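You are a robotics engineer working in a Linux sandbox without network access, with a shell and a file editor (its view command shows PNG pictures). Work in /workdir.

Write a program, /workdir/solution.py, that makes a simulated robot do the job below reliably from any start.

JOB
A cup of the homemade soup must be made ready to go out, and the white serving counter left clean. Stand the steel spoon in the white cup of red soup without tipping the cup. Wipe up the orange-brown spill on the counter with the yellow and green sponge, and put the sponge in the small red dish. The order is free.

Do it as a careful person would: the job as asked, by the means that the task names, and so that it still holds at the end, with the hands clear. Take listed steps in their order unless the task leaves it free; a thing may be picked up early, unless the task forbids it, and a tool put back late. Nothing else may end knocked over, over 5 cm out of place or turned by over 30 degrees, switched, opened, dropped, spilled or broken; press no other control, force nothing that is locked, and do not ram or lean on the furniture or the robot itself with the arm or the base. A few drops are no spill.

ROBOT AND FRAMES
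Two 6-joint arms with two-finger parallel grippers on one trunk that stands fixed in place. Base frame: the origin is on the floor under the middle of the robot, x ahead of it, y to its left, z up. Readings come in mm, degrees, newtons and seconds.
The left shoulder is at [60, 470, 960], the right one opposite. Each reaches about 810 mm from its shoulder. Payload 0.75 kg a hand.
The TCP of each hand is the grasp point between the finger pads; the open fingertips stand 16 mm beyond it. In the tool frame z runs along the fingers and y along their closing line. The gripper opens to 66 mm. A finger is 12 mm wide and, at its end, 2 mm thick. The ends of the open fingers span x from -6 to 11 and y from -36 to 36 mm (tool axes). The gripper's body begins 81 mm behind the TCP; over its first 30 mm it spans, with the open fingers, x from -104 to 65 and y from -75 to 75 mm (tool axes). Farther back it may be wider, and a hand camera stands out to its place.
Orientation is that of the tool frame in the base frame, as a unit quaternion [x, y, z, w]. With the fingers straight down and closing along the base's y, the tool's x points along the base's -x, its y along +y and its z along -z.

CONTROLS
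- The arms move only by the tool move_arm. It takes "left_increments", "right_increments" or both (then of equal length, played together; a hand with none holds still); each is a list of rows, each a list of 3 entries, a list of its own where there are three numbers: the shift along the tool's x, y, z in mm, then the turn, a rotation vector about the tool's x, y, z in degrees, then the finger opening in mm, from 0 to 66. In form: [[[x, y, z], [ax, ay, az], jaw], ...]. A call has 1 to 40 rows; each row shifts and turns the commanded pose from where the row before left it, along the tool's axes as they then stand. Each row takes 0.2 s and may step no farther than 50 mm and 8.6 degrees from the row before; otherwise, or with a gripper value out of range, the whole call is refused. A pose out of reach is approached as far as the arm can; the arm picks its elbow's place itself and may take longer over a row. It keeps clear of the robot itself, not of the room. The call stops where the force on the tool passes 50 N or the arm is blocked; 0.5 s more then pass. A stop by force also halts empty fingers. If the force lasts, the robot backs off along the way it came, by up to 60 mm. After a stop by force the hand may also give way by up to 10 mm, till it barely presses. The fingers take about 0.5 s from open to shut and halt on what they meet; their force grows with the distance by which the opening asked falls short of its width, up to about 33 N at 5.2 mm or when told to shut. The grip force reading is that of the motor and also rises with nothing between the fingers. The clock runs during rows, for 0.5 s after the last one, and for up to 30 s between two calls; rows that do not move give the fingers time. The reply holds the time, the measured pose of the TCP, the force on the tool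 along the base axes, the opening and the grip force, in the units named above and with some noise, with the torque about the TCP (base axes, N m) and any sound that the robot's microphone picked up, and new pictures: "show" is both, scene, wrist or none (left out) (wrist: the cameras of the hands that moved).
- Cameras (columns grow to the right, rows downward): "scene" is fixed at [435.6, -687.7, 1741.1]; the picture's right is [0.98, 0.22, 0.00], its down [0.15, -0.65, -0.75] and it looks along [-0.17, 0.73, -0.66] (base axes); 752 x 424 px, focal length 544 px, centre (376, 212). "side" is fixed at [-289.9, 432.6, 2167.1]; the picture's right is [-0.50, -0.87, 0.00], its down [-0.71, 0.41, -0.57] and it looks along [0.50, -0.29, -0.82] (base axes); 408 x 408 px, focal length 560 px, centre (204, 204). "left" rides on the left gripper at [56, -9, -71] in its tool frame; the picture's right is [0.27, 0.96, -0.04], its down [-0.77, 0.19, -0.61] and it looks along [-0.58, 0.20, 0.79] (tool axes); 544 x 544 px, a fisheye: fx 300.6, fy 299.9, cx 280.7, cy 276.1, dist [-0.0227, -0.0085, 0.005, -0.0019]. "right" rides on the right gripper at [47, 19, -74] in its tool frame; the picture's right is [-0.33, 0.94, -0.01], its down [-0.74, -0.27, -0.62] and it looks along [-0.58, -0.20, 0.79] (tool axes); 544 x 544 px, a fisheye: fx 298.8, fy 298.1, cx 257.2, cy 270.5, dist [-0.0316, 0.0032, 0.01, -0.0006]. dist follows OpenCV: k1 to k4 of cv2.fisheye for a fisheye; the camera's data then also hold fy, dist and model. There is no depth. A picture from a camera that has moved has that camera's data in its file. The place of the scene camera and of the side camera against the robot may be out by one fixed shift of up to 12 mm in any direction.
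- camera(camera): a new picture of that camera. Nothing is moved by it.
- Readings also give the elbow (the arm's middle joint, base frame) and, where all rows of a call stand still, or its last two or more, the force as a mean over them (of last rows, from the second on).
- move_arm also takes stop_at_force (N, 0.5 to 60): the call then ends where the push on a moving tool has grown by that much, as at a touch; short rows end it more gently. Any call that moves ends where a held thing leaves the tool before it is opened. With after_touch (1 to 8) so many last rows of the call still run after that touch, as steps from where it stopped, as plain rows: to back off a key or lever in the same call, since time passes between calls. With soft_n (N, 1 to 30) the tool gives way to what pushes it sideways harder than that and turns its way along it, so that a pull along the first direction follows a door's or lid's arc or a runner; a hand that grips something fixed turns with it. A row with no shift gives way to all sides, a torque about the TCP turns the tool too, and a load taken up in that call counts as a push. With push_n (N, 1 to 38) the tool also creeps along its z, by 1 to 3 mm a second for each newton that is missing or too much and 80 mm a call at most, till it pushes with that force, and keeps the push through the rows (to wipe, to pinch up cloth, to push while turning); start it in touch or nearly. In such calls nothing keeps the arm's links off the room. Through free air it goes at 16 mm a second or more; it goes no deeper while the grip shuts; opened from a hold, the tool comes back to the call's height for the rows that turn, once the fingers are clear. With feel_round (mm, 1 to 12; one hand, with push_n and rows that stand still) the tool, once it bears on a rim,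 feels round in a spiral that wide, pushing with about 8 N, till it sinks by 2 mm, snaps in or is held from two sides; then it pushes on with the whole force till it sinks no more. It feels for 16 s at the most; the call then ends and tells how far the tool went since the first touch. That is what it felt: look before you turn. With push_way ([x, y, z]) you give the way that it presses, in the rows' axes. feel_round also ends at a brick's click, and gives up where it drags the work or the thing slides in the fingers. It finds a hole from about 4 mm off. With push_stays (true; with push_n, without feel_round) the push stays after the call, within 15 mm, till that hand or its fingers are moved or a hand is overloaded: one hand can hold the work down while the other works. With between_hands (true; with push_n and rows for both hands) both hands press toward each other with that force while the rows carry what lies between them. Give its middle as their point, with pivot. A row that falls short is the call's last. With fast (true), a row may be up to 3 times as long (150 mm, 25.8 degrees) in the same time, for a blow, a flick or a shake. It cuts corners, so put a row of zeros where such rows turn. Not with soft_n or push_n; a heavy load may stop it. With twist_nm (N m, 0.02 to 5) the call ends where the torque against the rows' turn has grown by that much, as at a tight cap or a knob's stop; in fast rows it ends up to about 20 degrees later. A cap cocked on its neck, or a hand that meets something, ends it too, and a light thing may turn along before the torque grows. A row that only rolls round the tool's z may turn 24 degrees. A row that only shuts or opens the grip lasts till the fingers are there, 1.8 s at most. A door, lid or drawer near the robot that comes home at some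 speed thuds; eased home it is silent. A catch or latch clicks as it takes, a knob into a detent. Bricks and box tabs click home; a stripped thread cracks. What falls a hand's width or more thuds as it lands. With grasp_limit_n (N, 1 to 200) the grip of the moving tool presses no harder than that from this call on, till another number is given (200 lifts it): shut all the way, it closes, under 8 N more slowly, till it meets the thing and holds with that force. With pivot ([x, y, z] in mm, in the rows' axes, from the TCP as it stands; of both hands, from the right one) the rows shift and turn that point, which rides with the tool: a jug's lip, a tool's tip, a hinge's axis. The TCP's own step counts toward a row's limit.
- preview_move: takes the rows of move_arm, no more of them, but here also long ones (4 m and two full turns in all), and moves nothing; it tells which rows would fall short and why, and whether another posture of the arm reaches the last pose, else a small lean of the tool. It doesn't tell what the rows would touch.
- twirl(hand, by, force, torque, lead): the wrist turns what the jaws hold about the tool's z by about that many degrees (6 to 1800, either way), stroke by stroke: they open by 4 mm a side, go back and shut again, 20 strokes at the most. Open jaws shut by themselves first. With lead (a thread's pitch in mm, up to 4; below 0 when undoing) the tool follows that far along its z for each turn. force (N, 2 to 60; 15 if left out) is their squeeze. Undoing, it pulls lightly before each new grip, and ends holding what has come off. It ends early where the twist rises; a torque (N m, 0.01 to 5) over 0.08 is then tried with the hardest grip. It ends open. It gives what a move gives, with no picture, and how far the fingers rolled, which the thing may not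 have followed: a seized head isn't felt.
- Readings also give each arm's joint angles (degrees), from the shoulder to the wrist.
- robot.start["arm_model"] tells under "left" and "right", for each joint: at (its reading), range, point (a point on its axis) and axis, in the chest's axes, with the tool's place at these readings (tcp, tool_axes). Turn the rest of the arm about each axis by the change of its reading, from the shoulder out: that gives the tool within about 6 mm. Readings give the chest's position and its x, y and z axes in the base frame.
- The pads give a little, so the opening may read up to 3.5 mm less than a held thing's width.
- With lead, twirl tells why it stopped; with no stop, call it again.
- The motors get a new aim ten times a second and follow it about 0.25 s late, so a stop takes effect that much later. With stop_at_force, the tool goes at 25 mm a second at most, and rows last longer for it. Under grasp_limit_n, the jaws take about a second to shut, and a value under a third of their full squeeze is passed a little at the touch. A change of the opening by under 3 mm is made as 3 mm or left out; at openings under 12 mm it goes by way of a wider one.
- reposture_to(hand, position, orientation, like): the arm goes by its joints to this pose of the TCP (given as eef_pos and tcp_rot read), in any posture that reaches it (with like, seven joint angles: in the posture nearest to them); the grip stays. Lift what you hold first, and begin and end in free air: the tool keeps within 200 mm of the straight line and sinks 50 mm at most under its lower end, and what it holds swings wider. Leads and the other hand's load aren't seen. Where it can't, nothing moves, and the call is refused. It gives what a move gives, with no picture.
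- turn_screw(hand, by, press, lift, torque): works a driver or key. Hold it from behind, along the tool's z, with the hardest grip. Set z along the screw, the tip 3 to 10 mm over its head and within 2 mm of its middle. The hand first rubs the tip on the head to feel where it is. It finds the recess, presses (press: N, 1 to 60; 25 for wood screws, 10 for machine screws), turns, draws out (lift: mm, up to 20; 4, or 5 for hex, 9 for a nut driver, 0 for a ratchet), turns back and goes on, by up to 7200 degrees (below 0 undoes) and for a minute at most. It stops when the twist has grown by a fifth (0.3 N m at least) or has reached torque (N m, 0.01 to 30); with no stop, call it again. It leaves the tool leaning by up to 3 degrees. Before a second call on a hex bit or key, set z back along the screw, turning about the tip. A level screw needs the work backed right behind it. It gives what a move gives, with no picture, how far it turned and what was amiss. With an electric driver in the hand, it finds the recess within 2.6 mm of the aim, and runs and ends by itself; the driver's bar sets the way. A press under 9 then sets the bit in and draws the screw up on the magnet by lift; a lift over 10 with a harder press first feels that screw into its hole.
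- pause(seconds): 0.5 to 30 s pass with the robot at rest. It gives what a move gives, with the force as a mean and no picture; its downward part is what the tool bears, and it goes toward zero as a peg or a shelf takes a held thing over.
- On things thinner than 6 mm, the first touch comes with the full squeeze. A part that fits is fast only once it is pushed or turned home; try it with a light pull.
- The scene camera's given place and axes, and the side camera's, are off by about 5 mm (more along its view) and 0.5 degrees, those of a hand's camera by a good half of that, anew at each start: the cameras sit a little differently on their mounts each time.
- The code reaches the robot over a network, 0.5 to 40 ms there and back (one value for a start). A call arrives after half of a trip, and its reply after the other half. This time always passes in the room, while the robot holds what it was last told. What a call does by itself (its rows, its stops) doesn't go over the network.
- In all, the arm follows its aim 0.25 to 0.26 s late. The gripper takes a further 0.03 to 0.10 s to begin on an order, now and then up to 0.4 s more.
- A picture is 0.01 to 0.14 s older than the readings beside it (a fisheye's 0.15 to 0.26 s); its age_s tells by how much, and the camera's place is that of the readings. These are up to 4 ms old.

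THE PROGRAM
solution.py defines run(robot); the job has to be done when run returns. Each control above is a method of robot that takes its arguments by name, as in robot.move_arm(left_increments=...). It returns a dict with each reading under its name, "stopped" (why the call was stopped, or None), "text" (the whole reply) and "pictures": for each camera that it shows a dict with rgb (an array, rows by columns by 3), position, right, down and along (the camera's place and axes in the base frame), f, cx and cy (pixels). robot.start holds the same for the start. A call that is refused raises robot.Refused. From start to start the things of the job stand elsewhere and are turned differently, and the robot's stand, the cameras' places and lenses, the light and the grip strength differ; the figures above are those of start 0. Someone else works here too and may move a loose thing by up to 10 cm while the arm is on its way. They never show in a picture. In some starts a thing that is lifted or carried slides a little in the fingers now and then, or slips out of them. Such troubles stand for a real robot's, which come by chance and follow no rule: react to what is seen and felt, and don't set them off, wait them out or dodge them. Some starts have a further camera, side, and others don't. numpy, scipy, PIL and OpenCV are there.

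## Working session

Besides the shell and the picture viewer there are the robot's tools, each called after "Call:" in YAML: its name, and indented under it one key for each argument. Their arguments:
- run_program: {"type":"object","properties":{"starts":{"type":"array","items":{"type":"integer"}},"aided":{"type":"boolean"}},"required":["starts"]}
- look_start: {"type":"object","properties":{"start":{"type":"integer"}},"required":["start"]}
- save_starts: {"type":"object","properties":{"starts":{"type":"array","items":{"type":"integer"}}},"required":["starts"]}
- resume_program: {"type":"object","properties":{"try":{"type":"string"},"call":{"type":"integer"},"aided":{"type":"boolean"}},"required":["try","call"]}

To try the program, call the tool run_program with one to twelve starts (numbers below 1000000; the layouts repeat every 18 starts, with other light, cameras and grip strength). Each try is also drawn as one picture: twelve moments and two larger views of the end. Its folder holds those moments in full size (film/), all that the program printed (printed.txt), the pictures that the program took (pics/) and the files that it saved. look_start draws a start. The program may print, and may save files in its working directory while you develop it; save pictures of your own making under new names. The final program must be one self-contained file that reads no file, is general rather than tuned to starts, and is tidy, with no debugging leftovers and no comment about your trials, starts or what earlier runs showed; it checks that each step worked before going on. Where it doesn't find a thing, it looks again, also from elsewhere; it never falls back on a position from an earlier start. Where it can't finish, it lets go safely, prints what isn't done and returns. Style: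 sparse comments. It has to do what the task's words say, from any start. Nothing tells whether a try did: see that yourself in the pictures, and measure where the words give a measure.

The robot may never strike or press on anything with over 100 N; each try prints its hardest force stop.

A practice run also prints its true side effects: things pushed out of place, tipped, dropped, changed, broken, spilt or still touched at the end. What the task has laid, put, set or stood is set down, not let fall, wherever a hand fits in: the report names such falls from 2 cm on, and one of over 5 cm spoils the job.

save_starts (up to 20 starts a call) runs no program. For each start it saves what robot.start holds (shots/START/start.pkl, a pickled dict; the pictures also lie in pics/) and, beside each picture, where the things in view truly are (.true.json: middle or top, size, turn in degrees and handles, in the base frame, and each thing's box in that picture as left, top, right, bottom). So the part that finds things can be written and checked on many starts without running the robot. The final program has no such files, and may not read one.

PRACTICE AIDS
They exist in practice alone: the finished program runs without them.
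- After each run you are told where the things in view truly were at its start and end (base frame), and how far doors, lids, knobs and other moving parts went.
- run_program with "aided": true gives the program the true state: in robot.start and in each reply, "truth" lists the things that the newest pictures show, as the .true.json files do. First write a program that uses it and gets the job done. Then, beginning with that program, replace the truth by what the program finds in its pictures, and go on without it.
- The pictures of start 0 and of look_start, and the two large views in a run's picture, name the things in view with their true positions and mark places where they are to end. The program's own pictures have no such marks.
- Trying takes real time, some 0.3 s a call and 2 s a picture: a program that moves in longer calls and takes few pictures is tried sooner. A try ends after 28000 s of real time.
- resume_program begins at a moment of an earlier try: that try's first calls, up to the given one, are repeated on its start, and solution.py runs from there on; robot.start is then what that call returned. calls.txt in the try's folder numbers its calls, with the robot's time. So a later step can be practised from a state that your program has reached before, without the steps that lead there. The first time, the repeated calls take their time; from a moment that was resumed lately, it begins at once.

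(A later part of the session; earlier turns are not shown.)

```bash
cd /workdir && ls && cat build.sh && wc -l src/* && cat runs/013_start0/notes.txt && cat runs/013_start0/printed.txt
```

```text
__pycache__
build.sh
dev
pics
runs
shots
solution.py
src
start0
#!/bin/bash
cd /workdir
if [ "$1" = final ]; then cat src/*.py | grep -v '#DEV' > solution.py; else cat src/*.py dev/wrap.py > solution.py; fi
python3 -m py_compile solution.py
  313 src/10_core.py
  157 src/20_fit.py
  138 src/30_find.py
  179 src/40_scene.py
  235 src/50_sponge.py
  199 src/60_spoon.py
    8 src/70_run.py
 1229 total
3 dish 1 [374.6 400.7 965.5] 38.3 [141.3 97.7] [-0.0 -0.1 -0.2 1.7 -0.9 0.0] miss 0.68 0.42
6 dish 2 [382.8 410.6 968.0] 37.6 [140.8 97.1] [-0.0 -0.1 -0.3 3.3 -1.6 1.1] miss 0.61 1.61
9 dish 3 [382.9 413.4 967.1] 38.2 [140.7 96.7] [-0.0 -0.1 -0.1 3.8 -1.7 0.7] miss 0.66 1.89
12 stains ((3714 [371.8 102.3 954.8]))
15 sponge 1 [357.4 223.5 985.0] 97.6 [94.5 64.4] [-0.0 -0.2 -0.3 3.9 -1.4 0.7] miss 0.38 0.09
18 sponge 2 [357.7 223.6 984.8] 97.5 [94.5 64.3] [-0.0 -0.2 -0.3 4.0 -1.4 0.8] miss 0.37 0.12
22 sponge 3 [358.2 223.2 984.5] 97.3 [94.1 64.0] [-0.0 -0.1 -0.1 4.0 -1.6 0.9] miss 0.46 0.10
26 sponge 4 [358.8 222.8 984.2] 97.3 [94.2 64.0] [-0.0 -0.1 -0.1 4.1 -1.8 0.8] miss 0.47 0.16
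46 in hand [-3.2 0.2 -7.1 0.4] [0.2 0.5 0.7]
  [47 row 4 (left hand): the held thing left the tool]
53 w [25.9 -1.0 -2.2] -9.89 7.30
54 w [25.6 16.4 -6.1] -6.84 7.60
55 w [8.5 41.9 -6.3] -3.36 6.50
  [56 row 4 (left hand): the held thing left the tool]
57 w [-19.4 28.9 -5.4] -0.85 7.20
58 w [-40.7 1.6 0.0] -3.98 6.60
59 w [-25.7 -25.0 -1.1] -5.94 7.30
60 w [-4.2 -37.0 -2.6] -6.36 7.00
61 w [24.5 -25.0 -2.6] -6.69 7.00
62 w [32.3 -7.7 -5.6] -4.10 8.00
63 w [27.7 26.0 -6.3] -0.86 7.80
64 w [7.2 40.7 -5.4] 1.63 6.70
65 w [-23.3 25.8 -4.4] 3.03 6.90
66 w [-39.5 2.2 3.4] -3.29 6.80
67 w [-24.0 -24.7 -0.9] -5.36 7.50
68 w [-4.4 -36.5 -2.5] -5.98 6.90
69 w [23.4 -26.0 -2.4] -6.61 7.00
70 w [31.7 -8.7 -5.6] -4.12 7.20
72 glance 0.54
75 stains ()
75 glance 0.55
78 dish 1 [382.0 412.3 966.6] 37.9 [140.8 96.7] [-0.0 -0.0 0.0 4.0 -1.9 0.9] miss 0.57 0.07
98 in hand [-6.2 -3.4 25.3 -1.6] [0.7 4.0 8.3]
102 in dish [12.5 -6.5 22.7] 0.43
105 stains ()
Traceback (most recent call last):
  File "solution.py", line 1255, in run
    try: _run(SPY)
         ~~~~^^^^^
  File "solution.py", line 1228, in run
    wiper.work()
    ~~~~~~~~~~^^
  File "solution.py", line 1021, in work
    raise Trouble("the check after wiping failed")
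<run_path>.Trouble: the check after wiping failed
```

```bash
cd /workdir && cat src/10_core.py src/20_fit.py
```

```text
"""Wipe the spill, put the sponge in the red dish and stand the spoon in the cup of soup.

Lengths are in mm, angles in degrees, places in the base frame unless a name says otherwise.
"""
import re
from dataclasses import dataclass, replace
from itertools import product

import cv2
import numpy as np
from scipy import ndimage
from scipy.optimize import least_squares
from scipy.spatial.transform import Rotation

UP = np.array([0.0, 0.0, 1.0])
TIP = 16.0          # fingertips beyond the TCP
PAD_X = 2.5         # middle of the fingertips along the tool's x
OPEN = 66.0
RIM_OVER_SOUP = 26.0


class Trouble(Exception):
    """A step did not work."""


# ---------------------------------------------------------------- geometry

def turn(vector):
    return cv2.Rodrigues(np.radians(np.array(vector, float)))[0]


def turn_of(matrix):
    return Rotation.from_matrix(matrix).as_rotvec(degrees=True)


def norm(v):
    return float(np.linalg.norm(v))


def unit(v):
    return np.asarray(v, float) / max(norm(v), 1e-9)


def wrap(angle, period=360.0):
    return (angle + period / 2) % period - period / 2


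def heading(yaw):
    return np.array([np.cos(np.radians(yaw)), np.sin(np.radians(yaw)), 0.0])


def yaw_of(v):
    return float(np.degrees(np.arctan2(v[1], v[0])))


def at_height(p, z):
    return np.array([p[0], p[1], z], float)


def apart(a, b):
    return norm(np.asarray(a)[:2] - np.asarray(b)[:2])


def facing(yaw, pitch=0.0):
    """Fingers down and the hand camera looking toward yaw; pitch swings the fingers that way."""
    return turn([0, 0, yaw]) @ turn([0, 180 - pitch, 0])


def stepped(start, poses, step, swing):
    """Poses from start through the given ones, at most step mm and swing degrees apart."""
    out, (p0, R0) = [], start
    for p, R in poses:
        w = turn_of(R0.T @ R)
        n = max(1, int(np.ceil(max(norm(p - p0) / step, norm(w) / swing))))
        out += [(p0 + (p - p0) * i / n, R0 @ turn(w * i / n)) for i in range(1, n + 1)]
        p0, R0 = out[-1]
    return out


def corrected(p, R, jacobian, offsets):
    change = jacobian @ offsets
    return p + change[:3], turn(change[3:]) @ R


class View:
    """A picture and its camera; a hand's view follows that hand's latest calibration."""

    def __init__(self, picture, arm=None):
        self.data, self.arm = picture, arm
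        self.rgb = cv2.GaussianBlur(np.asarray(picture["rgb"], np.float32), (0, 0), 0.8)
        self.place = np.array(picture["position"], float)
        self.axes = np.array([picture[k] for k in ("right", "down", "along")], float).T
        if arm:
            self.reading, self.opening = arm.reading, arm.opening
            p, R, _ = self.reading
            self.place, self.axes = R.T @ (self.place - p), R.T @ self.axes

    def pose(self, offsets=None):
        if not self.arm:
            return self.place, self.axes
        p, R = corrected(*self.reading, self.arm.offsets if offsets is None else offsets)
        return p + R @ (self.place + self.arm.mount), R @ self.axes

    def _bend(self, theta):
        return 1 + sum(k * theta ** (2 * i + 2) for i, k in enumerate(self.data["dist"]))

    def rays(self, pixels):
        """Unit rays in the camera's own axes."""
        d = self.data
        xy = (np.atleast_2d(pixels) - [d["cx"], d["cy"]]) / [d["f"], d.get("fy", d["f"])]
        r = np.maximum(np.hypot(*xy.T), 1e-9)
        theta = np.arctan(r)
        if "dist" in d:
            for _ in range(8):
                theta = r / self._bend(theta)
        return np.c_[xy * (np.sin(theta) / r)[:, None], np.cos(theta)]

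    def project(self, points, in_tool=False):
        origin, axes = (self.place + self.arm.mount, self.axes) if in_tool else self.pose()
        d, q = self.data, (np.atleast_2d(points) - origin) @ axes
        r = np.maximum(np.hypot(q[:, 0], q[:, 1]), 1e-9)
        theta = np.minimum(np.arctan2(r, q[:, 2]), 1.4)
        size = theta * self._bend(theta) if "dist" in d else np.tan(theta)
        return q[:, :2] * (size / r)[:, None] * [d["f"], d.get("fy", d["f"])] + [d["cx"], d["cy"]]

    def on_plane(self, pixels, z):
        origin, axes = self.pose()
        rays = self.rays(pixels) @ axes.T
        return origin + rays * ((z - origin[2]) / np.minimum(rays[:, 2], -0.02))[:, None]

    def shows(self, pixels, margin=3):
        h, w = self.rgb.shape[:2]
        u, v = np.atleast_2d(pixels).T
        inside = (u >= margin) & (u < w - margin) & (v >= margin) & (v < h - margin)
        if "dist" in self.data:
            inside &= np.hypot(u - self.data["cx"], v - self.data["cy"]) < self.data["f"] * 0.98 - margin
        return inside


# ---------------------------------------------------------------- arms

# Corners of the gripper's body and of its camera, in tool axes.
BODY = np.array([[x, y, z] for x, side, z in ((-104, 30, -81), (-104, 30, -130), (-40, 75, -81), (30, 75, -81),
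                                              (72, 35, -66), (85, 35, -110)) for y in (-side, side)], float)


class Arm:
    """One arm. Its poses are best estimates: the readings corrected by fitted joint offsets."""

    def __init__(self, robot, name):
        self.robot, self.name = robot, name
        model = robot.start["arm_model"][name]
        points = np.array(model["point"], float)
        self.shoulder = points[1] + robot.start["chest position"]
        upper, fore = points[3] - points[1], points[5] - points[3]
        self.links = norm(upper), norm(fore), norm(model["tcp"] - points[5])
        self.crook = np.degrees(np.arccos(unit(upper) @ unit(fore))) - model["at"][3]
        self.limits = np.delete(np.array(model["range"], float), 2, axis=0)
        mirror = np.sign(model["axis"][0][2])
        self.signs = np.array([mirror, 1, 1, mirror, 1, mirror])
        self.offsets, self.doubt = np.zeros(6), np.diag([1.0, 1.0, 1.3, 3.0, 3.0, 3.0]) ** 2
        self.mount, self.mounts = np.zeros(3), []
        self._read(robot.start)
        self.aim, self.jaw = self.reading[:2], OPEN
        self.lens = View(robot.start["pictures"].get(name) or robot.camera(camera=name)["pictures"][name], self)

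    def _read(self, reply):
        self.q = np.delete(reply[self.name + "_joint angles"], 2) * self.signs
        self.reading = (np.array(reply[self.name + "_eef_pos"], float),
                        Rotation.from_quat(reply[self.name + "_tcp_rot"]).as_matrix(), self.chain(self.q)[2])
        self.opening = float(reply[self.name + "_opening"])
        self.grip = float(reply[self.name + "_finger_force"])

    @property
    def p(self):
        return corrected(*self.reading, self.offsets)[0]

    @property
    def R(self):
        return corrected(*self.reading, self.offsets)[1]

    def chain(self, q):
        """The pose at joint angles q, and its change for each degree of each joint."""
        base = turn([0, 0, q[0]])
        elbow = self.shoulder + base @ turn([0, q[1] - self.crook, 0])[:, 2] * self.links[0]
        fore = base @ turn([0, q[1] + q[2], 0]) @ turn([0, 0, q[3]])
        wrist = elbow + fore[:, 2] * self.links[1]
        R = fore @ turn([0, q[4], 0]) @ turn([0, 0, q[5]])
        p = wrist + R[:, 2] * self.links[2]
        axes = np.array([UP, base[:, 1], base[:, 1], fore[:, 2], fore[:, 1], R[:, 2]])
        levers = p - np.array([self.shoulder, self.shoulder, elbow, wrist, wrist, wrist])
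        return p, R, np.r_[np.radians(np.cross(axes, levers)).T, axes.T]

    def joints(self, p, R):
        """Joint angles for a pose, elbow up and wrist unflipped; None where it is too far."""
        upper, fore, hand = self.links
        wrist = p - R[:, 2] * hand - self.shoulder
        d = norm(wrist)
        if not 150 < d < upper + fore - 1 or norm(wrist[:2]) < 100:
            return None
        line = np.degrees(np.arccos(wrist[2] / d))
        first = line - np.degrees(np.arccos((upper ** 2 + d ** 2 - fore ** 2) / (2 * upper * d)))
        second = line + np.degrees(np.arccos((fore ** 2 + d ** 2 - upper ** 2) / (2 * fore * d)))
        W = (turn([0, 0, yaw_of(wrist)]) @ turn([0, second, 0])).T @ R
        return np.array([yaw_of(wrist), first + self.crook, second - first - self.crook, yaw_of(W[:, 2]),
                         np.degrees(np.arccos(np.clip(W[2, 2], -1, 1))), yaw_of([-W[2, 0], W[2, 1]])]) - self.offsets

    def margin(self, p, R):
        """Degrees left to the nearest joint limit, straight elbow or straight wrist."""
        q = self.joints(p, R)
        if q is None:
            return -90.0
        return min((q - self.limits[:, 0]).min(), (self.limits[:, 1] - q).min(),
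                   q[2] + self.crook - 12, q[4] - 10)

    def play(self, aims, step=35.0, swing=7.5, rest=0):
        """Command the given poses, which are in terms of the readings."""
        aims = stepped(self.aim, aims, step, swing)
        aims += (aims[-1:] or [self.aim]) * rest
        while aims:
            part = aims[:40]
            rows = [[(R0.T @ (p - p0)).tolist(), turn_of(R0.T @ R).tolist(), self.jaw]
                    for (p0, R0), (p, R) in zip([self.aim] + part, part)]
            reply = self.robot.move_arm(**{self.name + "_increments": rows})
            self._read(reply)
            stopped = reply["stopped"] or ("out of reach" in reply["text"] and "a pose is out of reach")
            if not stopped:
                self.aim, aims = part[-1], aims[40:]
                continue
            self.aim = self.reading[:2]
            if "left the tool" not in stopped:
                raise Trouble(stopped)
            # Yielding foam gives this stop too, so it is checked elsewhere whether a thing is still held.
            row = re.search(r"row (\d+)", stopped)
            aims = stepped(self.aim, aims[max(1, int(row[1])) if row else 1:], 45, 8.4)

    def aim_for(self, p, R):
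        q = self.joints(p, R)
        if q is None:
            raise Trouble("a pose is out of reach")
        return corrected(p, R, self.chain(q)[2], -self.offsets)

    def route(self, start, goal):
        """Poses from start to goal: straight where the joints allow it, else evenly by the joints."""
        line = stepped(start, [goal], 34, 7.3)
        if min(self.margin(*pose) for pose in line) > 1.5:
            angles = np.array([self.joints(*pose) for pose in line])
            if np.abs(np.diff(angles, axis=0)).max(initial=0) < 25:
                return line
        q0, q1 = self.joints(*start), self.joints(*goal)
        if self.margin(*goal) < 0:
            raise Trouble("a pose is out of reach")
        q0 = self.q if q0 is None else q0
        return [self.chain(q + self.offsets)[:2] for q in np.linspace(q0, q1, int(norm(q1 - q0) / 6) + 2)[1:]]

    def move(self, p, R, **pace):
        self.play([self.aim_for(*pose) for pose in self.route((self.p, self.R), (p, R))], **pace)

    def travel(self, p, R, floor, load=(), **pace):
        """Go to a pose such that, between its ends, the hand and its load stay above a height."""
        points = np.array([*BODY, [0, -36, TIP], [0, 36, TIP], *load])

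        def lowest(pose):
            return pose[0][2] + (points @ pose[1][2]).min()

        def raised(pose, level):
            lifts = np.linspace(max(0.0, level - lowest(pose)), 0, 8)
            return next(((pose[0] + UP * h, pose[1]) for h in lifts if self.margin(pose[0] + UP * h, pose[1]) > 2), pose)

        here, best = (self.p, self.R), None
        for extra in (2, 25, 60, 120):
            start, end = raised(here, floor + extra), raised((p, R), floor + extra)
            middle = self.route(start, end)
            low = min(map(lowest, middle))
            if best is None or low > best[0] + 5:
                best = low, [start] + middle + [(p, R)]
            if low >= floor - 5:
                break
        self.play([self.aim_for(*pose) for pose in best[1] if pose is not here], **pace)

    def nudge(self, p, R, **pace):
        """Move the aim by what the hand lacks of a pose, which makes up for sag and friction."""
        goal, (p_read, R_read, _) = self.aim_for(p, R), self.reading
        lead = self.aim[0] - p_read
        twist = turn_of(R_read.T @ self.aim[1])
        self.play([(goal[0] + lead * min(1, 25 / max(norm(lead), 1)),
                    goal[1] @ turn(twist * min(1, 4 / max(norm(twist), 1))))], **pace)

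    def settle(self, p, R, within=1.5, tries=4):
        for _ in range(tries):
            if norm(p - self.p) < within and norm(turn_of(R @ self.R.T)) < 1.0:
                break
            self.nudge(p, R, step=12, rest=1)
        if norm(p - self.p) > 12:
            raise Trouble("the hand does not get to its place")

    def rise(self, by):
        by = next((h for h in np.linspace(by, 0, 6) if self.margin(self.p + UP * h, self.R) > 1), 0.0)
        self.play([(self.aim[0] + UP * by, self.aim[1])], step=15)

    def set_jaw(self, jaw, rest=3):
        self.jaw = float(jaw)
        self.play([], rest=rest)

    def look(self):
        """A picture from the hand once the arm has come to rest."""
        for _ in range(4):
            before = self.reading[0]
            self.play([], rest=1)
            if norm(self.reading[0] - before) < 1.5:
                break
        return View(self.robot.camera(camera=self.name)["pictures"][self.name], self)


# ---------------------------------------------------------------- measuring with a hand camera

@dataclass
class Slab:
    """A level rectangle with rounded corners, height above the counter at a scale of one."""
    centre: np.ndarray
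    yaw: float
    size: np.ndarray
    usual: tuple
    corner: float
    height: float

    @property
    def scale(self):
        return float(np.mean(self.size / self.usual))

    @property
    def counter(self):
        return self.centre[2] - self.height * self.scale

    def distance(self, points):
        d = np.atleast_2d(points) - self.centre
        a = np.abs(d @ heading(self.yaw)) - self.size[0] / 2 + self.corner
        b = np.abs(d @ heading(self.yaw + 90)) - self.size[1] / 2 + self.corner
        return np.hypot(np.maximum(a, 0), np.maximum(b, 0)) + np.minimum(np.maximum(a, b), 0) - self.corner

    def miss(self, origin, rays):
        """By what angle, in radians, each ray passes outside the outline."""
        reach = (self.centre[2] - origin[2]) / np.minimum(rays[:, 2], -0.02)
        return self.distance(origin + rays * reach[:, None]) / reach

    def outline(self):
        a = np.radians(np.arange(0, 360, 10))
        u, v = (np.clip(1.3 * f(a), -1, 1)[:, None] for f in (np.cos, np.sin))
        return self.centre + (u * heading(self.yaw) * self.size[0] + v * heading(self.yaw + 90) * self.size[1]) / 2


class Soup(Slab):
    """The soup's disc as seen through the cup's mouth; size holds their two diameters."""

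    def miss(self, origin, rays):
        out = []
        for z, diameter in zip((0, RIM_OVER_SOUP * self.scale), self.size):
            reach = (self.centre[2] + z - origin[2]) / np.minimum(rays[:, 2], -0.02)
            d = origin + rays * reach[:, None] - self.centre
            out.append((np.hypot(d[:, 0], d[:, 1]) - diameter / 2) / reach)
        return np.maximum(*out)

    def outline(self):
        return np.array([self.centre + heading(a) * self.size[0] / 2 for a in range(0, 360, 10)])


def sample(image, pixels):
    u, v = np.round(pixels).astype(int).T
    return image[np.clip(v, 0, image.shape[0] - 1), np.clip(u, 0, image.shape[1] - 1)]


def balanced(view, around, radius):
    """The picture in units of the counter's white, which is taken from rings around a place."""
    rings = np.array([around + heading(a) * r for a in range(0, 360, 6)
                      for r in np.linspace(60, np.clip(radius, 130, 300), 6)])
    pixels = view.project(rings)
    colours = sample(view.rgb, pixels[view.shows(pixels)])
    if len(colours) < 30:
        colours = view.rgb[::8, ::8].reshape(-1, 3)
    light = colours.min(axis=1)
    return view.rgb / np.maximum(np.median(colours[light >= 0.8 * np.percentile(light, 90)], axis=0), 1)


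def greenness(image):
    return image[..., 1] - np.maximum(image[..., 0], image[..., 2])


def redness(image):
    return image[..., 0] - np.maximum(image[..., 1], image[..., 2])


def blobs(mask, least):
    count, labels, stats, _ = cv2.connectedComponentsWithStats(mask.astype(np.uint8))
    return [labels == i for i in range(1, count) if stats[i, cv2.CC_STAT_AREA] >= least]


def border(mask):
    contours = cv2.findContours(mask.astype(np.uint8), cv2.RETR_EXTERNAL, cv2.CHAIN_APPROX_NONE)[0]
    return max(contours, key=len)[:, 0].astype(float)


def outward(contour):
    along = np.roll(contour, -3, axis=0) - np.roll(contour, 3, axis=0)
    return np.c_[-along[:, 1], along[:, 0]] / np.maximum(np.hypot(*along.T), 1e-6)[:, None]


def free_edge(view, image, mask):
    """The part of a blob's outline that neither a finger nor the picture's edge cuts off."""
    contour = border(mask)
    normal = outward(contour)
    beyond = np.minimum(*(sample(image, contour + k * normal).max(axis=1) for k in (3, 6)))
    return (contour + 0.5 * normal)[(beyond > 0.4) & view.shows(contour, 8)]


def calibrate(arm, view):
    """Find where the camera sits on the hand from the corners of the open fingertips."""
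    sights = []
    for side in (-1, 1):
        corner = np.array([7.5, side * (view.opening / 2 + 0.8), TIP])
        pixel, ahead = view.project([corner, corner + [2, 0, 2]], in_tool=True)
        u, v = np.round(pixel).astype(int) - 36
        patch = cv2.resize(view.rgb[v:v + 72, u:u + 72].max(axis=2), None, fx=4, fy=4,
                           interpolation=cv2.INTER_CUBIC)
        dark, light = np.percentile(patch, [4, 65])
        parts = blobs(patch < (dark + light) / 2, 1500)
        if light < 2 * dark or len(parts) != 1 or parts[0][:8].any():
            return
        points = np.argwhere(parts[0])[:, ::-1]
        found = (points[np.argmax(points @ (ahead - pixel))] + 0.5) / 4 - 0.5 + [u, v]
        ray = view.axes @ view.rays(found)[0]
        sights.append((np.eye(3) - np.outer(ray, ray), corner - view.place))
    mount = np.linalg.solve(sum(across for across, _ in sights), sum(across @ to for across, to in sights))
    if norm(mount) < 12 and max(norm(across @ (to - mount)) for across, to in sights) < 0.8:
        arm.mounts.append(mount)
        arm.mount = np.median(arm.mounts, axis=0)


JOINT_PLAY = np.array([0.08, 0.15, 0.2, 0.3, 0.4, 0.3])


def fit_shape(sightings, guess, offsets, doubt, counter, size_doubt):
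    """Fit a shape and the arm's joint offsets to outlines, given as (view, pixels), the newest last.

    offsets and doubt are the prior and its covariance; counter is its height and the doubt of that.
    Gives the shape, the offsets, their covariance and the worst outline's miss in pixels.
    """
    rays = [view.rays(pixels[np.linspace(0, len(pixels) - 1, 70).astype(int)]) for view, pixels in sightings]
    weight = np.linalg.inv(np.linalg.cholesky(doubt))

    def shape_of(x):
        return replace(guess, centre=x[:3], yaw=x[3], size=x[4:6])

    def misses(x):
        out = []
        for (view, _), ray, play in zip(sightings, rays, np.r_[x[12:], np.zeros(6)].reshape(-1, 6)):
            origin, axes = view.pose(x[6:12] + play * JOINT_PLAY)
            out.append(shape_of(x).miss(origin, ray @ axes.T) * view.data["f"])
        return out

    def residuals(x):
        miss, growth = np.concatenate(misses(x)), x[4:6] / guess.size - 1
        return np.r_[0.4 * miss / (1 + miss ** 2 / 2) ** 0.3, growth / size_doubt, (growth[0] - growth[1]) / 0.02,
                     weight @ (x[6:12] - offsets), (shape_of(x).counter - counter[0]) / counter[1],
                     (x[3] - guess.yaw) / 90, x[12:]]

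    fit = least_squares(residuals, np.r_[guess.centre, guess.yaw, guess.size, offsets,
                                         np.zeros(6 * len(sightings) - 6)], max_nfev=40)
    return (shape_of(fit.x), fit.x[6:12], np.linalg.pinv(fit.jac.T @ fit.jac)[6:12, 6:12],
            max(float(np.percentile(np.abs(m), 75)) for m in misses(fit.x)))
```

```bash
cd /workdir && cat src/30_find.py src/40_scene.py
```

```text
# ---------------------------------------------------------------- finding things

SPONGE = Slab(None, 0.0, None, (95.0, 65.0), 8.0, 31.0)
DISH = Slab(None, 0.0, None, (143.0, 98.0), 20.0, 12.5)
SOUP = Soup(None, 0.0, None, (76.0, 82.0), 0.0, 42.0)
SPOON_LENGTH = 177.0


@dataclass
class Spoon:
    centre: np.ndarray
    yaw: float          # from the handle toward the bowl
    score: float


@dataclass
class Stain:
    centre: np.ndarray
    points: np.ndarray


def extent(points):
    """Middle, yaw and the two sides of the smallest rectangle round some points."""
    (x, y), (a, b), yaw = cv2.minAreaRect(points[:, :2].astype(np.float32))
    return np.array([x, y, points[0, 2]]), yaw if a >= b else yaw + 90, np.array([max(a, b), min(a, b)])


def find_slab(view, model, near, radius, least=0.6):
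    """The sponge, dish or soup within radius of a place on the counter, with its outline in pixels."""
    image = balanced(view, near, radius)
    colour = greenness(image) if model.usual == SPONGE.usual else redness(image)
    strength, purity = (0.045, 0.17) if model.usual == SPONGE.usual else (0.18, 0.33)
    z, best = near[2] + model.height, None
    for mask in blobs((colour > strength) & (colour > purity * image.max(axis=2)), 60):
        mask = ndimage.binary_dilation(mask, iterations=3) & (colour > np.percentile(colour[mask], 35) / 2)
        mask = max(blobs(mask, 1), key=np.sum)
        centre, yaw, size = extent(view.on_plane(border(mask), z))
        r, g, b = np.median(image[mask], axis=0)
        ratio = size / model.usual
        if isinstance(model, Soup):
            right_hue, ratio = g - b > 0.08 * (r - b), np.minimum(ratio * [1, 2], ratio[0])
        else:
            right_hue = model.usual == SPONGE.usual or g - b < 0.12 * (r - b)
        if not right_hue or apart(centre, near) > radius or ratio.min() < least or ratio.max() > 1.45:
            continue
        pixels = free_edge(view, image, mask)
        free = len(pixels) / len(border(mask))
        cost = np.abs(np.log(ratio)).sum() - free + apart(centre, near) / radius / 2
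        if free > 0.35 and len(pixels) > 15 and (best is None or cost < best[0]):
            best = cost, replace(model, centre=centre, yaw=yaw, size=size), pixels
    return best and best[1:]


def top_view(view, near, radius, z, cell):
    """The balanced picture laid on a level plane; gives it with the place of every cell."""
    steps = np.arange(-radius, radius + cell, cell)
    x, y = np.meshgrid(near[0] + steps, near[1] + steps)
    places = np.stack([x, y, np.full_like(x, z)], axis=2)
    pixels = view.project(places.reshape(-1, 3))
    pixels[~view.shows(pixels)] = -10
    return cv2.remap(balanced(view, near, radius), pixels.astype(np.float32).reshape(*x.shape, 2), None,
                     cv2.INTER_LINEAR), places


def background(image, cells):
    return cv2.medianBlur(np.clip(image * 190, 1, 255).astype(np.uint8), int(cells) | 1) / np.float32(190)


def bare(image):
    """Where the colour is that of the bare counter."""
    light = image.max(axis=-1)
    return (light > 0.58) & (light - image.min(axis=-1) < 0.13 * light)


def find_stains(view, near, radius, least):
    """Orange-brown patches of at least so many square mm on the counter, the largest first."""
    cell = 1.0 if radius < 200 else 2.0
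    image, places = top_view(view, near, radius + 60, near[2], cell)
    clean = bare(image).astype(np.float32)[..., None]
    window = (int(110 / cell) | 1,) * 2
    white = (cv2.blur(image * clean, window) + 0.01) / (cv2.blur(clean, window)[..., None] + 0.01)
    r, g, b = np.moveaxis(image / white, 2, 0)
    green = greenness(image) > np.maximum(0.04, 0.17 * image[..., 1])
    yellow = (r - b > 0.25 * r) & (r - g < 0.3 * (r - b)) & ndimage.maximum_filter(green, int(80 / cell))
    tan = (r - b > 0.11 * r) & (r - g > 0.2 * (r - b)) & (r - g < 0.8 * (r - b)) & (g > 0.42)
    tan &= ~ndimage.binary_dilation(ndimage.binary_opening(green | yellow | (redness(image) > 0.3)),
                                    iterations=int(7 / cell))
    stains = []
    for mask in blobs(ndimage.binary_opening(tan), least / cell ** 2):
        ring = ndimage.binary_dilation(mask, iterations=int(8 / cell)) & ~ndimage.binary_dilation(mask, iterations=2)
        points = places[mask]
        if (apart(points.mean(axis=0), near) < radius and clean[ring].mean() > 0.45
                and np.percentile(((r - b) / np.maximum(r, 0.01))[mask], 90) > 0.15):
            stains.append(Stain(extent(points)[0], points))
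    return sorted(stains, key=lambda stain: -len(stain.points))


def spoon_parts(yaw, cell):
    """Masks of the bowl's flanks, the halves of the handle and the bare counter beside these."""
    steps = np.arange(-104, 104 + cell, cell)
    x, y = np.meshgrid(steps, steps)
    c, s, _ = heading(yaw)
    u, v = x * c + y * s, y * c - x * s
    bowl = np.hypot(u - 65, v) - 23
    handle = np.maximum(np.abs(v) - np.interp(u, [-70, 30], [5.5, 2.5]), np.abs(u + 24) - 64.5)
    gap = np.minimum(bowl, handle)
    beside = (gap > 2 + cell) & (gap < 13)
    parts = ((bowl < 0) & (v > 8), (bowl < 0) & (v < -8), (handle < 0) & (u < -25), (handle < 0) & (u >= -25),
             beside & (u > 35), beside & (u <= 35))
    return [(part / part.sum()).astype(np.float32) for part in parts]


def find_spoon(view, near, radius, yaw=None):
    """The spoon, by its shape in the glints and dark lines that steel makes on the plain counter."""
    cell = 2.0 if yaw is None else 1.0
    image, places = top_view(view, near, radius + 104, near[2] + 9, cell)
    plain = background(image, 70 / cell)
    grey = image.mean(axis=2) / plain.mean(axis=2)
    detail = cv2.GaussianBlur(np.abs(grey - cv2.GaussianBlur(grey, (0, 0), 3.5 / cell)), (0, 0), 1.2 / cell)
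    marks = np.clip(np.maximum((detail - 0.012) / 0.05, (np.abs(grey - 1) - 0.15) / 0.2), 0, 1).astype(np.float32)
    foreign = ~bare(plain) | (np.ptp(image / plain, axis=2) > 0.2) | (image.max(axis=2) == 0)
    foreign |= ndimage.binary_opening(image.max(axis=2) < 0.4, np.ones((int(26 / cell),) * 2))
    steel, cluttered = marks * ~foreign, np.where(foreign, np.float32(0.7), marks)
    best = None
    for angle in np.arange(0, 360, 5.0) if yaw is None else yaw + np.arange(-7, 7.5, 1.0):
        left, right, end, neck, round_bowl, round_handle = (
            cv2.matchTemplate(source, part, cv2.TM_CCORR)
            for source, part in zip([steel] * 4 + [cluttered] * 2, spoon_parts(angle, cell)))
        parts = np.array([np.minimum(left, right) - round_bowl, end - round_handle, neck - round_handle])
        score = np.minimum((parts.mean(axis=0) + parts.min(axis=0)) / 2, 1.5 * parts[0])
        i, j = np.unravel_index(np.argmax(score), score.shape)
        if best is None or score[i, j] > best.score:
            best = Spoon(at_height(places[i + int(104 / cell), j + int(104 / cell)], near[2]), angle, score[i, j])
    if best.score < 0.25:
        return None
    return best if yaw is not None else find_spoon(view, best.centre, 10, best.yaw) or best


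# ---------------------------------------------------------------- the workplace

MODELS = {"sponge": SPONGE, "dish": DISH, "cup": SOUP}
JOINT_DRIFT = np.diag([0.15, 0.4, 0.4, 0.6, 0.8, 0.6]) ** 2


def finger_points(opening, side):
    corners = [[7.5, 0, 16], [-2, 0, 16], [7.5, 2, 16], [-2, 2, 16], [18, 0, -48], [-14, 0, -48], [17, 36, -25],
               [-10, 36, -25], [22, 44, -50], [-14, 44, -50], [20, 0, -80], [20, 44, -80]]
    return (np.array(corners, float) + [0, opening / 2, 0]) * [1, side, 1]


def free_sight(arm, opening, load=()):
    """The pixels of a hand's camera that neither its fingers nor its load cover."""
    covered = np.zeros(arm.lens.rgb.shape[:2], np.uint8)
    for corners in [finger_points(opening, -1), finger_points(opening, 1), np.array(load)]:
        if len(corners):
            points = (corners[:, None] + corners[None]).reshape(-1, 3) / 2
            cv2.fillConvexPoly(covered, cv2.convexHull(arm.lens.project(points, True).astype(np.int32)), 1)
    return cv2.dilate(covered, np.ones((21, 21))) == 0


def share_seen(arm, free, points, p, R):
    pixels = arm.lens.project((points - p) @ R, in_tool=True)
    return float(np.mean(sample(free, pixels) & arm.lens.shows(pixels, 20)))


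def leaning(arm, place, yaw, out=0.0, aside=0.0):
    """An orientation whose fingers lean away from the shoulder and to its left by so much."""
    bearing = yaw_of(place - arm.shoulder)
    return turn(heading(bearing - 90) * out + heading(bearing) * aside) @ facing(yaw)


def upright(arm, place, in_tool, yaw, out=0.0, aside=0.0, room=4.0):
    """The least leaning pose that has a place at the given point of the tool frame."""
    for extra in range(0, 61, 3):
        for swing in (0, -12, 12):
            R = leaning(arm, place, yaw + swing, out + extra, aside)
            if arm.margin(place - R @ in_tool, R) > room:
                return place - R @ in_tool, R
    raise Trouble("a place is out of reach")


class Scene:
    """What is known of the counter and the things on it."""

    def __init__(self, robot):
        self.robot = robot
        self.arms = [Arm(robot, "left"), Arm(robot, "right")]
        self.fixed = [name for name in ("scene", "side") if name in robot.start["pictures"]]
        self.level, self.level_doubt = self.arms[0].shoulder[2] - 10, 40.0
        self.things, self.spots = {}, []
        views = [View(robot.start["pictures"][name]) for name in self.fixed]
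        for name in ("sponge", "dish", "cup", "spill", "spoon"):
            self.pick_out(name, views)

    def place(self, name):
        return at_height(self.things[name].centre, self.level)

    def nearest_arm(self, *places):
        return min(self.arms, key=lambda arm: max(apart(arm.shoulder, place) for place in places))

    def overhang(self, point):
        """How far a point lies outside the part of the counter on which things were seen."""
        hull = cv2.convexHull(np.array(self.spots, np.float32)[:, :2].copy())
        return max(0.0, -cv2.pointPolygonTest(hull, (float(point[0]), float(point[1])), True))

    def pick_out(self, name, views, near=None, radius=650.0):
        """Look for a thing in some pictures and note where it is."""
        near = at_height([400, 200] if near is None else near, self.level)
        found = []
        for view in views:
            if name == "spoon":
                found.append(find_spoon(view, near, radius))
            elif name == "spill":
                found += find_stains(view, near, radius, 600)
            else:
                found.append((find_slab(view, MODELS[name], near, radius * 1.15) or [None])[0])
        found = [thing for thing in found if thing and apart(self.nearest_arm(thing.centre).shoulder, thing.centre) < 850]
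        if not found:
            return False
        if name == "spoon":
            found.sort(key=lambda spoon: -spoon.score)
        elif name == "spill":
            found.sort(key=lambda stain: -len(stain.points))
        self.things[name] = found[0]
        self.spots.append(found[0].centre)
        return True

    def fixed_views(self):
        return [View(self.robot.camera(camera=name)["pictures"][name]) for name in self.fixed]

    def park(self, arm):
        home = at_height(arm.shoulder + [240, 0, 0], self.level + 215)
        if norm(arm.p - home) > 60:
            arm.travel(home, facing(0), self.level + 160)

    def make_room(self, arm):
        for other in self.arms:
            if other is not arm:
                self.park(other)

    def view_of(self, arm, place, distance, yaw=None, out=0.0, aside=0.0):
        """Bring the empty hand's camera over a place and take a picture."""
        yaw = yaw_of(place - arm.shoulder) if yaw is None else yaw
        arm.jaw = OPEN
        arm.travel(*upright(arm, place, [12, 0, distance], yaw, out, aside), self.level + 95 + self.level_doubt)
        view = arm.look()
        calibrate(arm, view)
        return view

    def search(self, name):
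        """Find a thing anew: by the fixed cameras, with the arms out of their way, then from the hands."""
        self.things.pop(name, None)
        if self.pick_out(name, self.fixed_views()):
            return
        for arm in self.arms:
            self.park(arm)
        if self.pick_out(name, self.fixed_views()):
            return
        places = [self.place(other) for other in ("cup", "spill", "dish", "sponge", "spoon") if other in self.things]
        for place in places + [at_height([420, y], self.level) for y in (-150, 150, 450)]:
            arm = self.nearest_arm(place)
            self.make_room(arm)
            for swing in (-45, 45):
                view = self.view_of(arm, place, 260, yaw_of(place - arm.shoulder) + swing)
                if self.pick_out(name, [view], place, 320):
                    return
        raise Trouble(f"the {name} is nowhere to be seen")

    def need(self, name):
        if name not in self.things:
            self.search(name)
        return self.place(name)

    def measure(self, arm, name, stations):
        """Measure a thing from some stations, each a distance, a turn and two leans of the hand."""
        self.need(name)
        gauge = Gauge(self, arm, name)
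        for distance, swing, out, aside in stations * 2:
            place = self.things[name].centre
            gauge.add(self.view_of(arm, place, distance + self.level_doubt, yaw_of(place - arm.shoulder) + swing,
                                   out, aside))
            if len(gauge.sightings) >= len(stations):
                return gauge
        del self.things[name]
        raise Trouble(f"the {name} cannot be measured")


class Gauge:
    """Gathers one hand's views of a thing; starts afresh when they show that it has been moved."""

    def __init__(self, scene, arm, name, size=None):
        self.scene, self.arm, self.name, self.sightings = scene, arm, name, []
        self.prior = arm.offsets, arm.doubt + JOINT_DRIFT, (scene.level, scene.level_doubt)
        self.size, self.size_doubt = (np.array(MODELS[name].usual), 0.04) if size is None else (size, 0.01)

    def add(self, view, least=0.45):
        scene, known = self.scene, self.scene.things[self.name]
        found = find_slab(view, MODELS[self.name], scene.place(self.name), 160, least)
        if not found:
            return False
        seen, newest = found[0], [(view, found[1])]
        trials = [(self.sightings[-3:] + newest, known)] if self.sightings else []
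        for sightings, guess in trials + [(newest, seen), (newest, known)]:
            shape, offsets, doubt, miss = fit_shape(sightings, replace(guess, size=self.size), *self.prior,
                                                    self.size_doubt)
            change = offsets - self.prior[0]
            surprise = change @ np.linalg.solve(self.prior[1], change)
            note(self.name, len(sightings), shape.centre, shape.yaw, shape.size, offsets, "miss", miss, surprise)  #DEV
            if miss < 1.6 and surprise < 30:
                self.sightings, scene.things[self.name] = sightings, shape
                self.arm.offsets, self.arm.doubt = offsets, doubt
                scene.level = shape.counter
                scene.level_doubt = min(scene.level_doubt, 12.0 if len(sightings) == 1 else 4.0)
                return True
        return False
```

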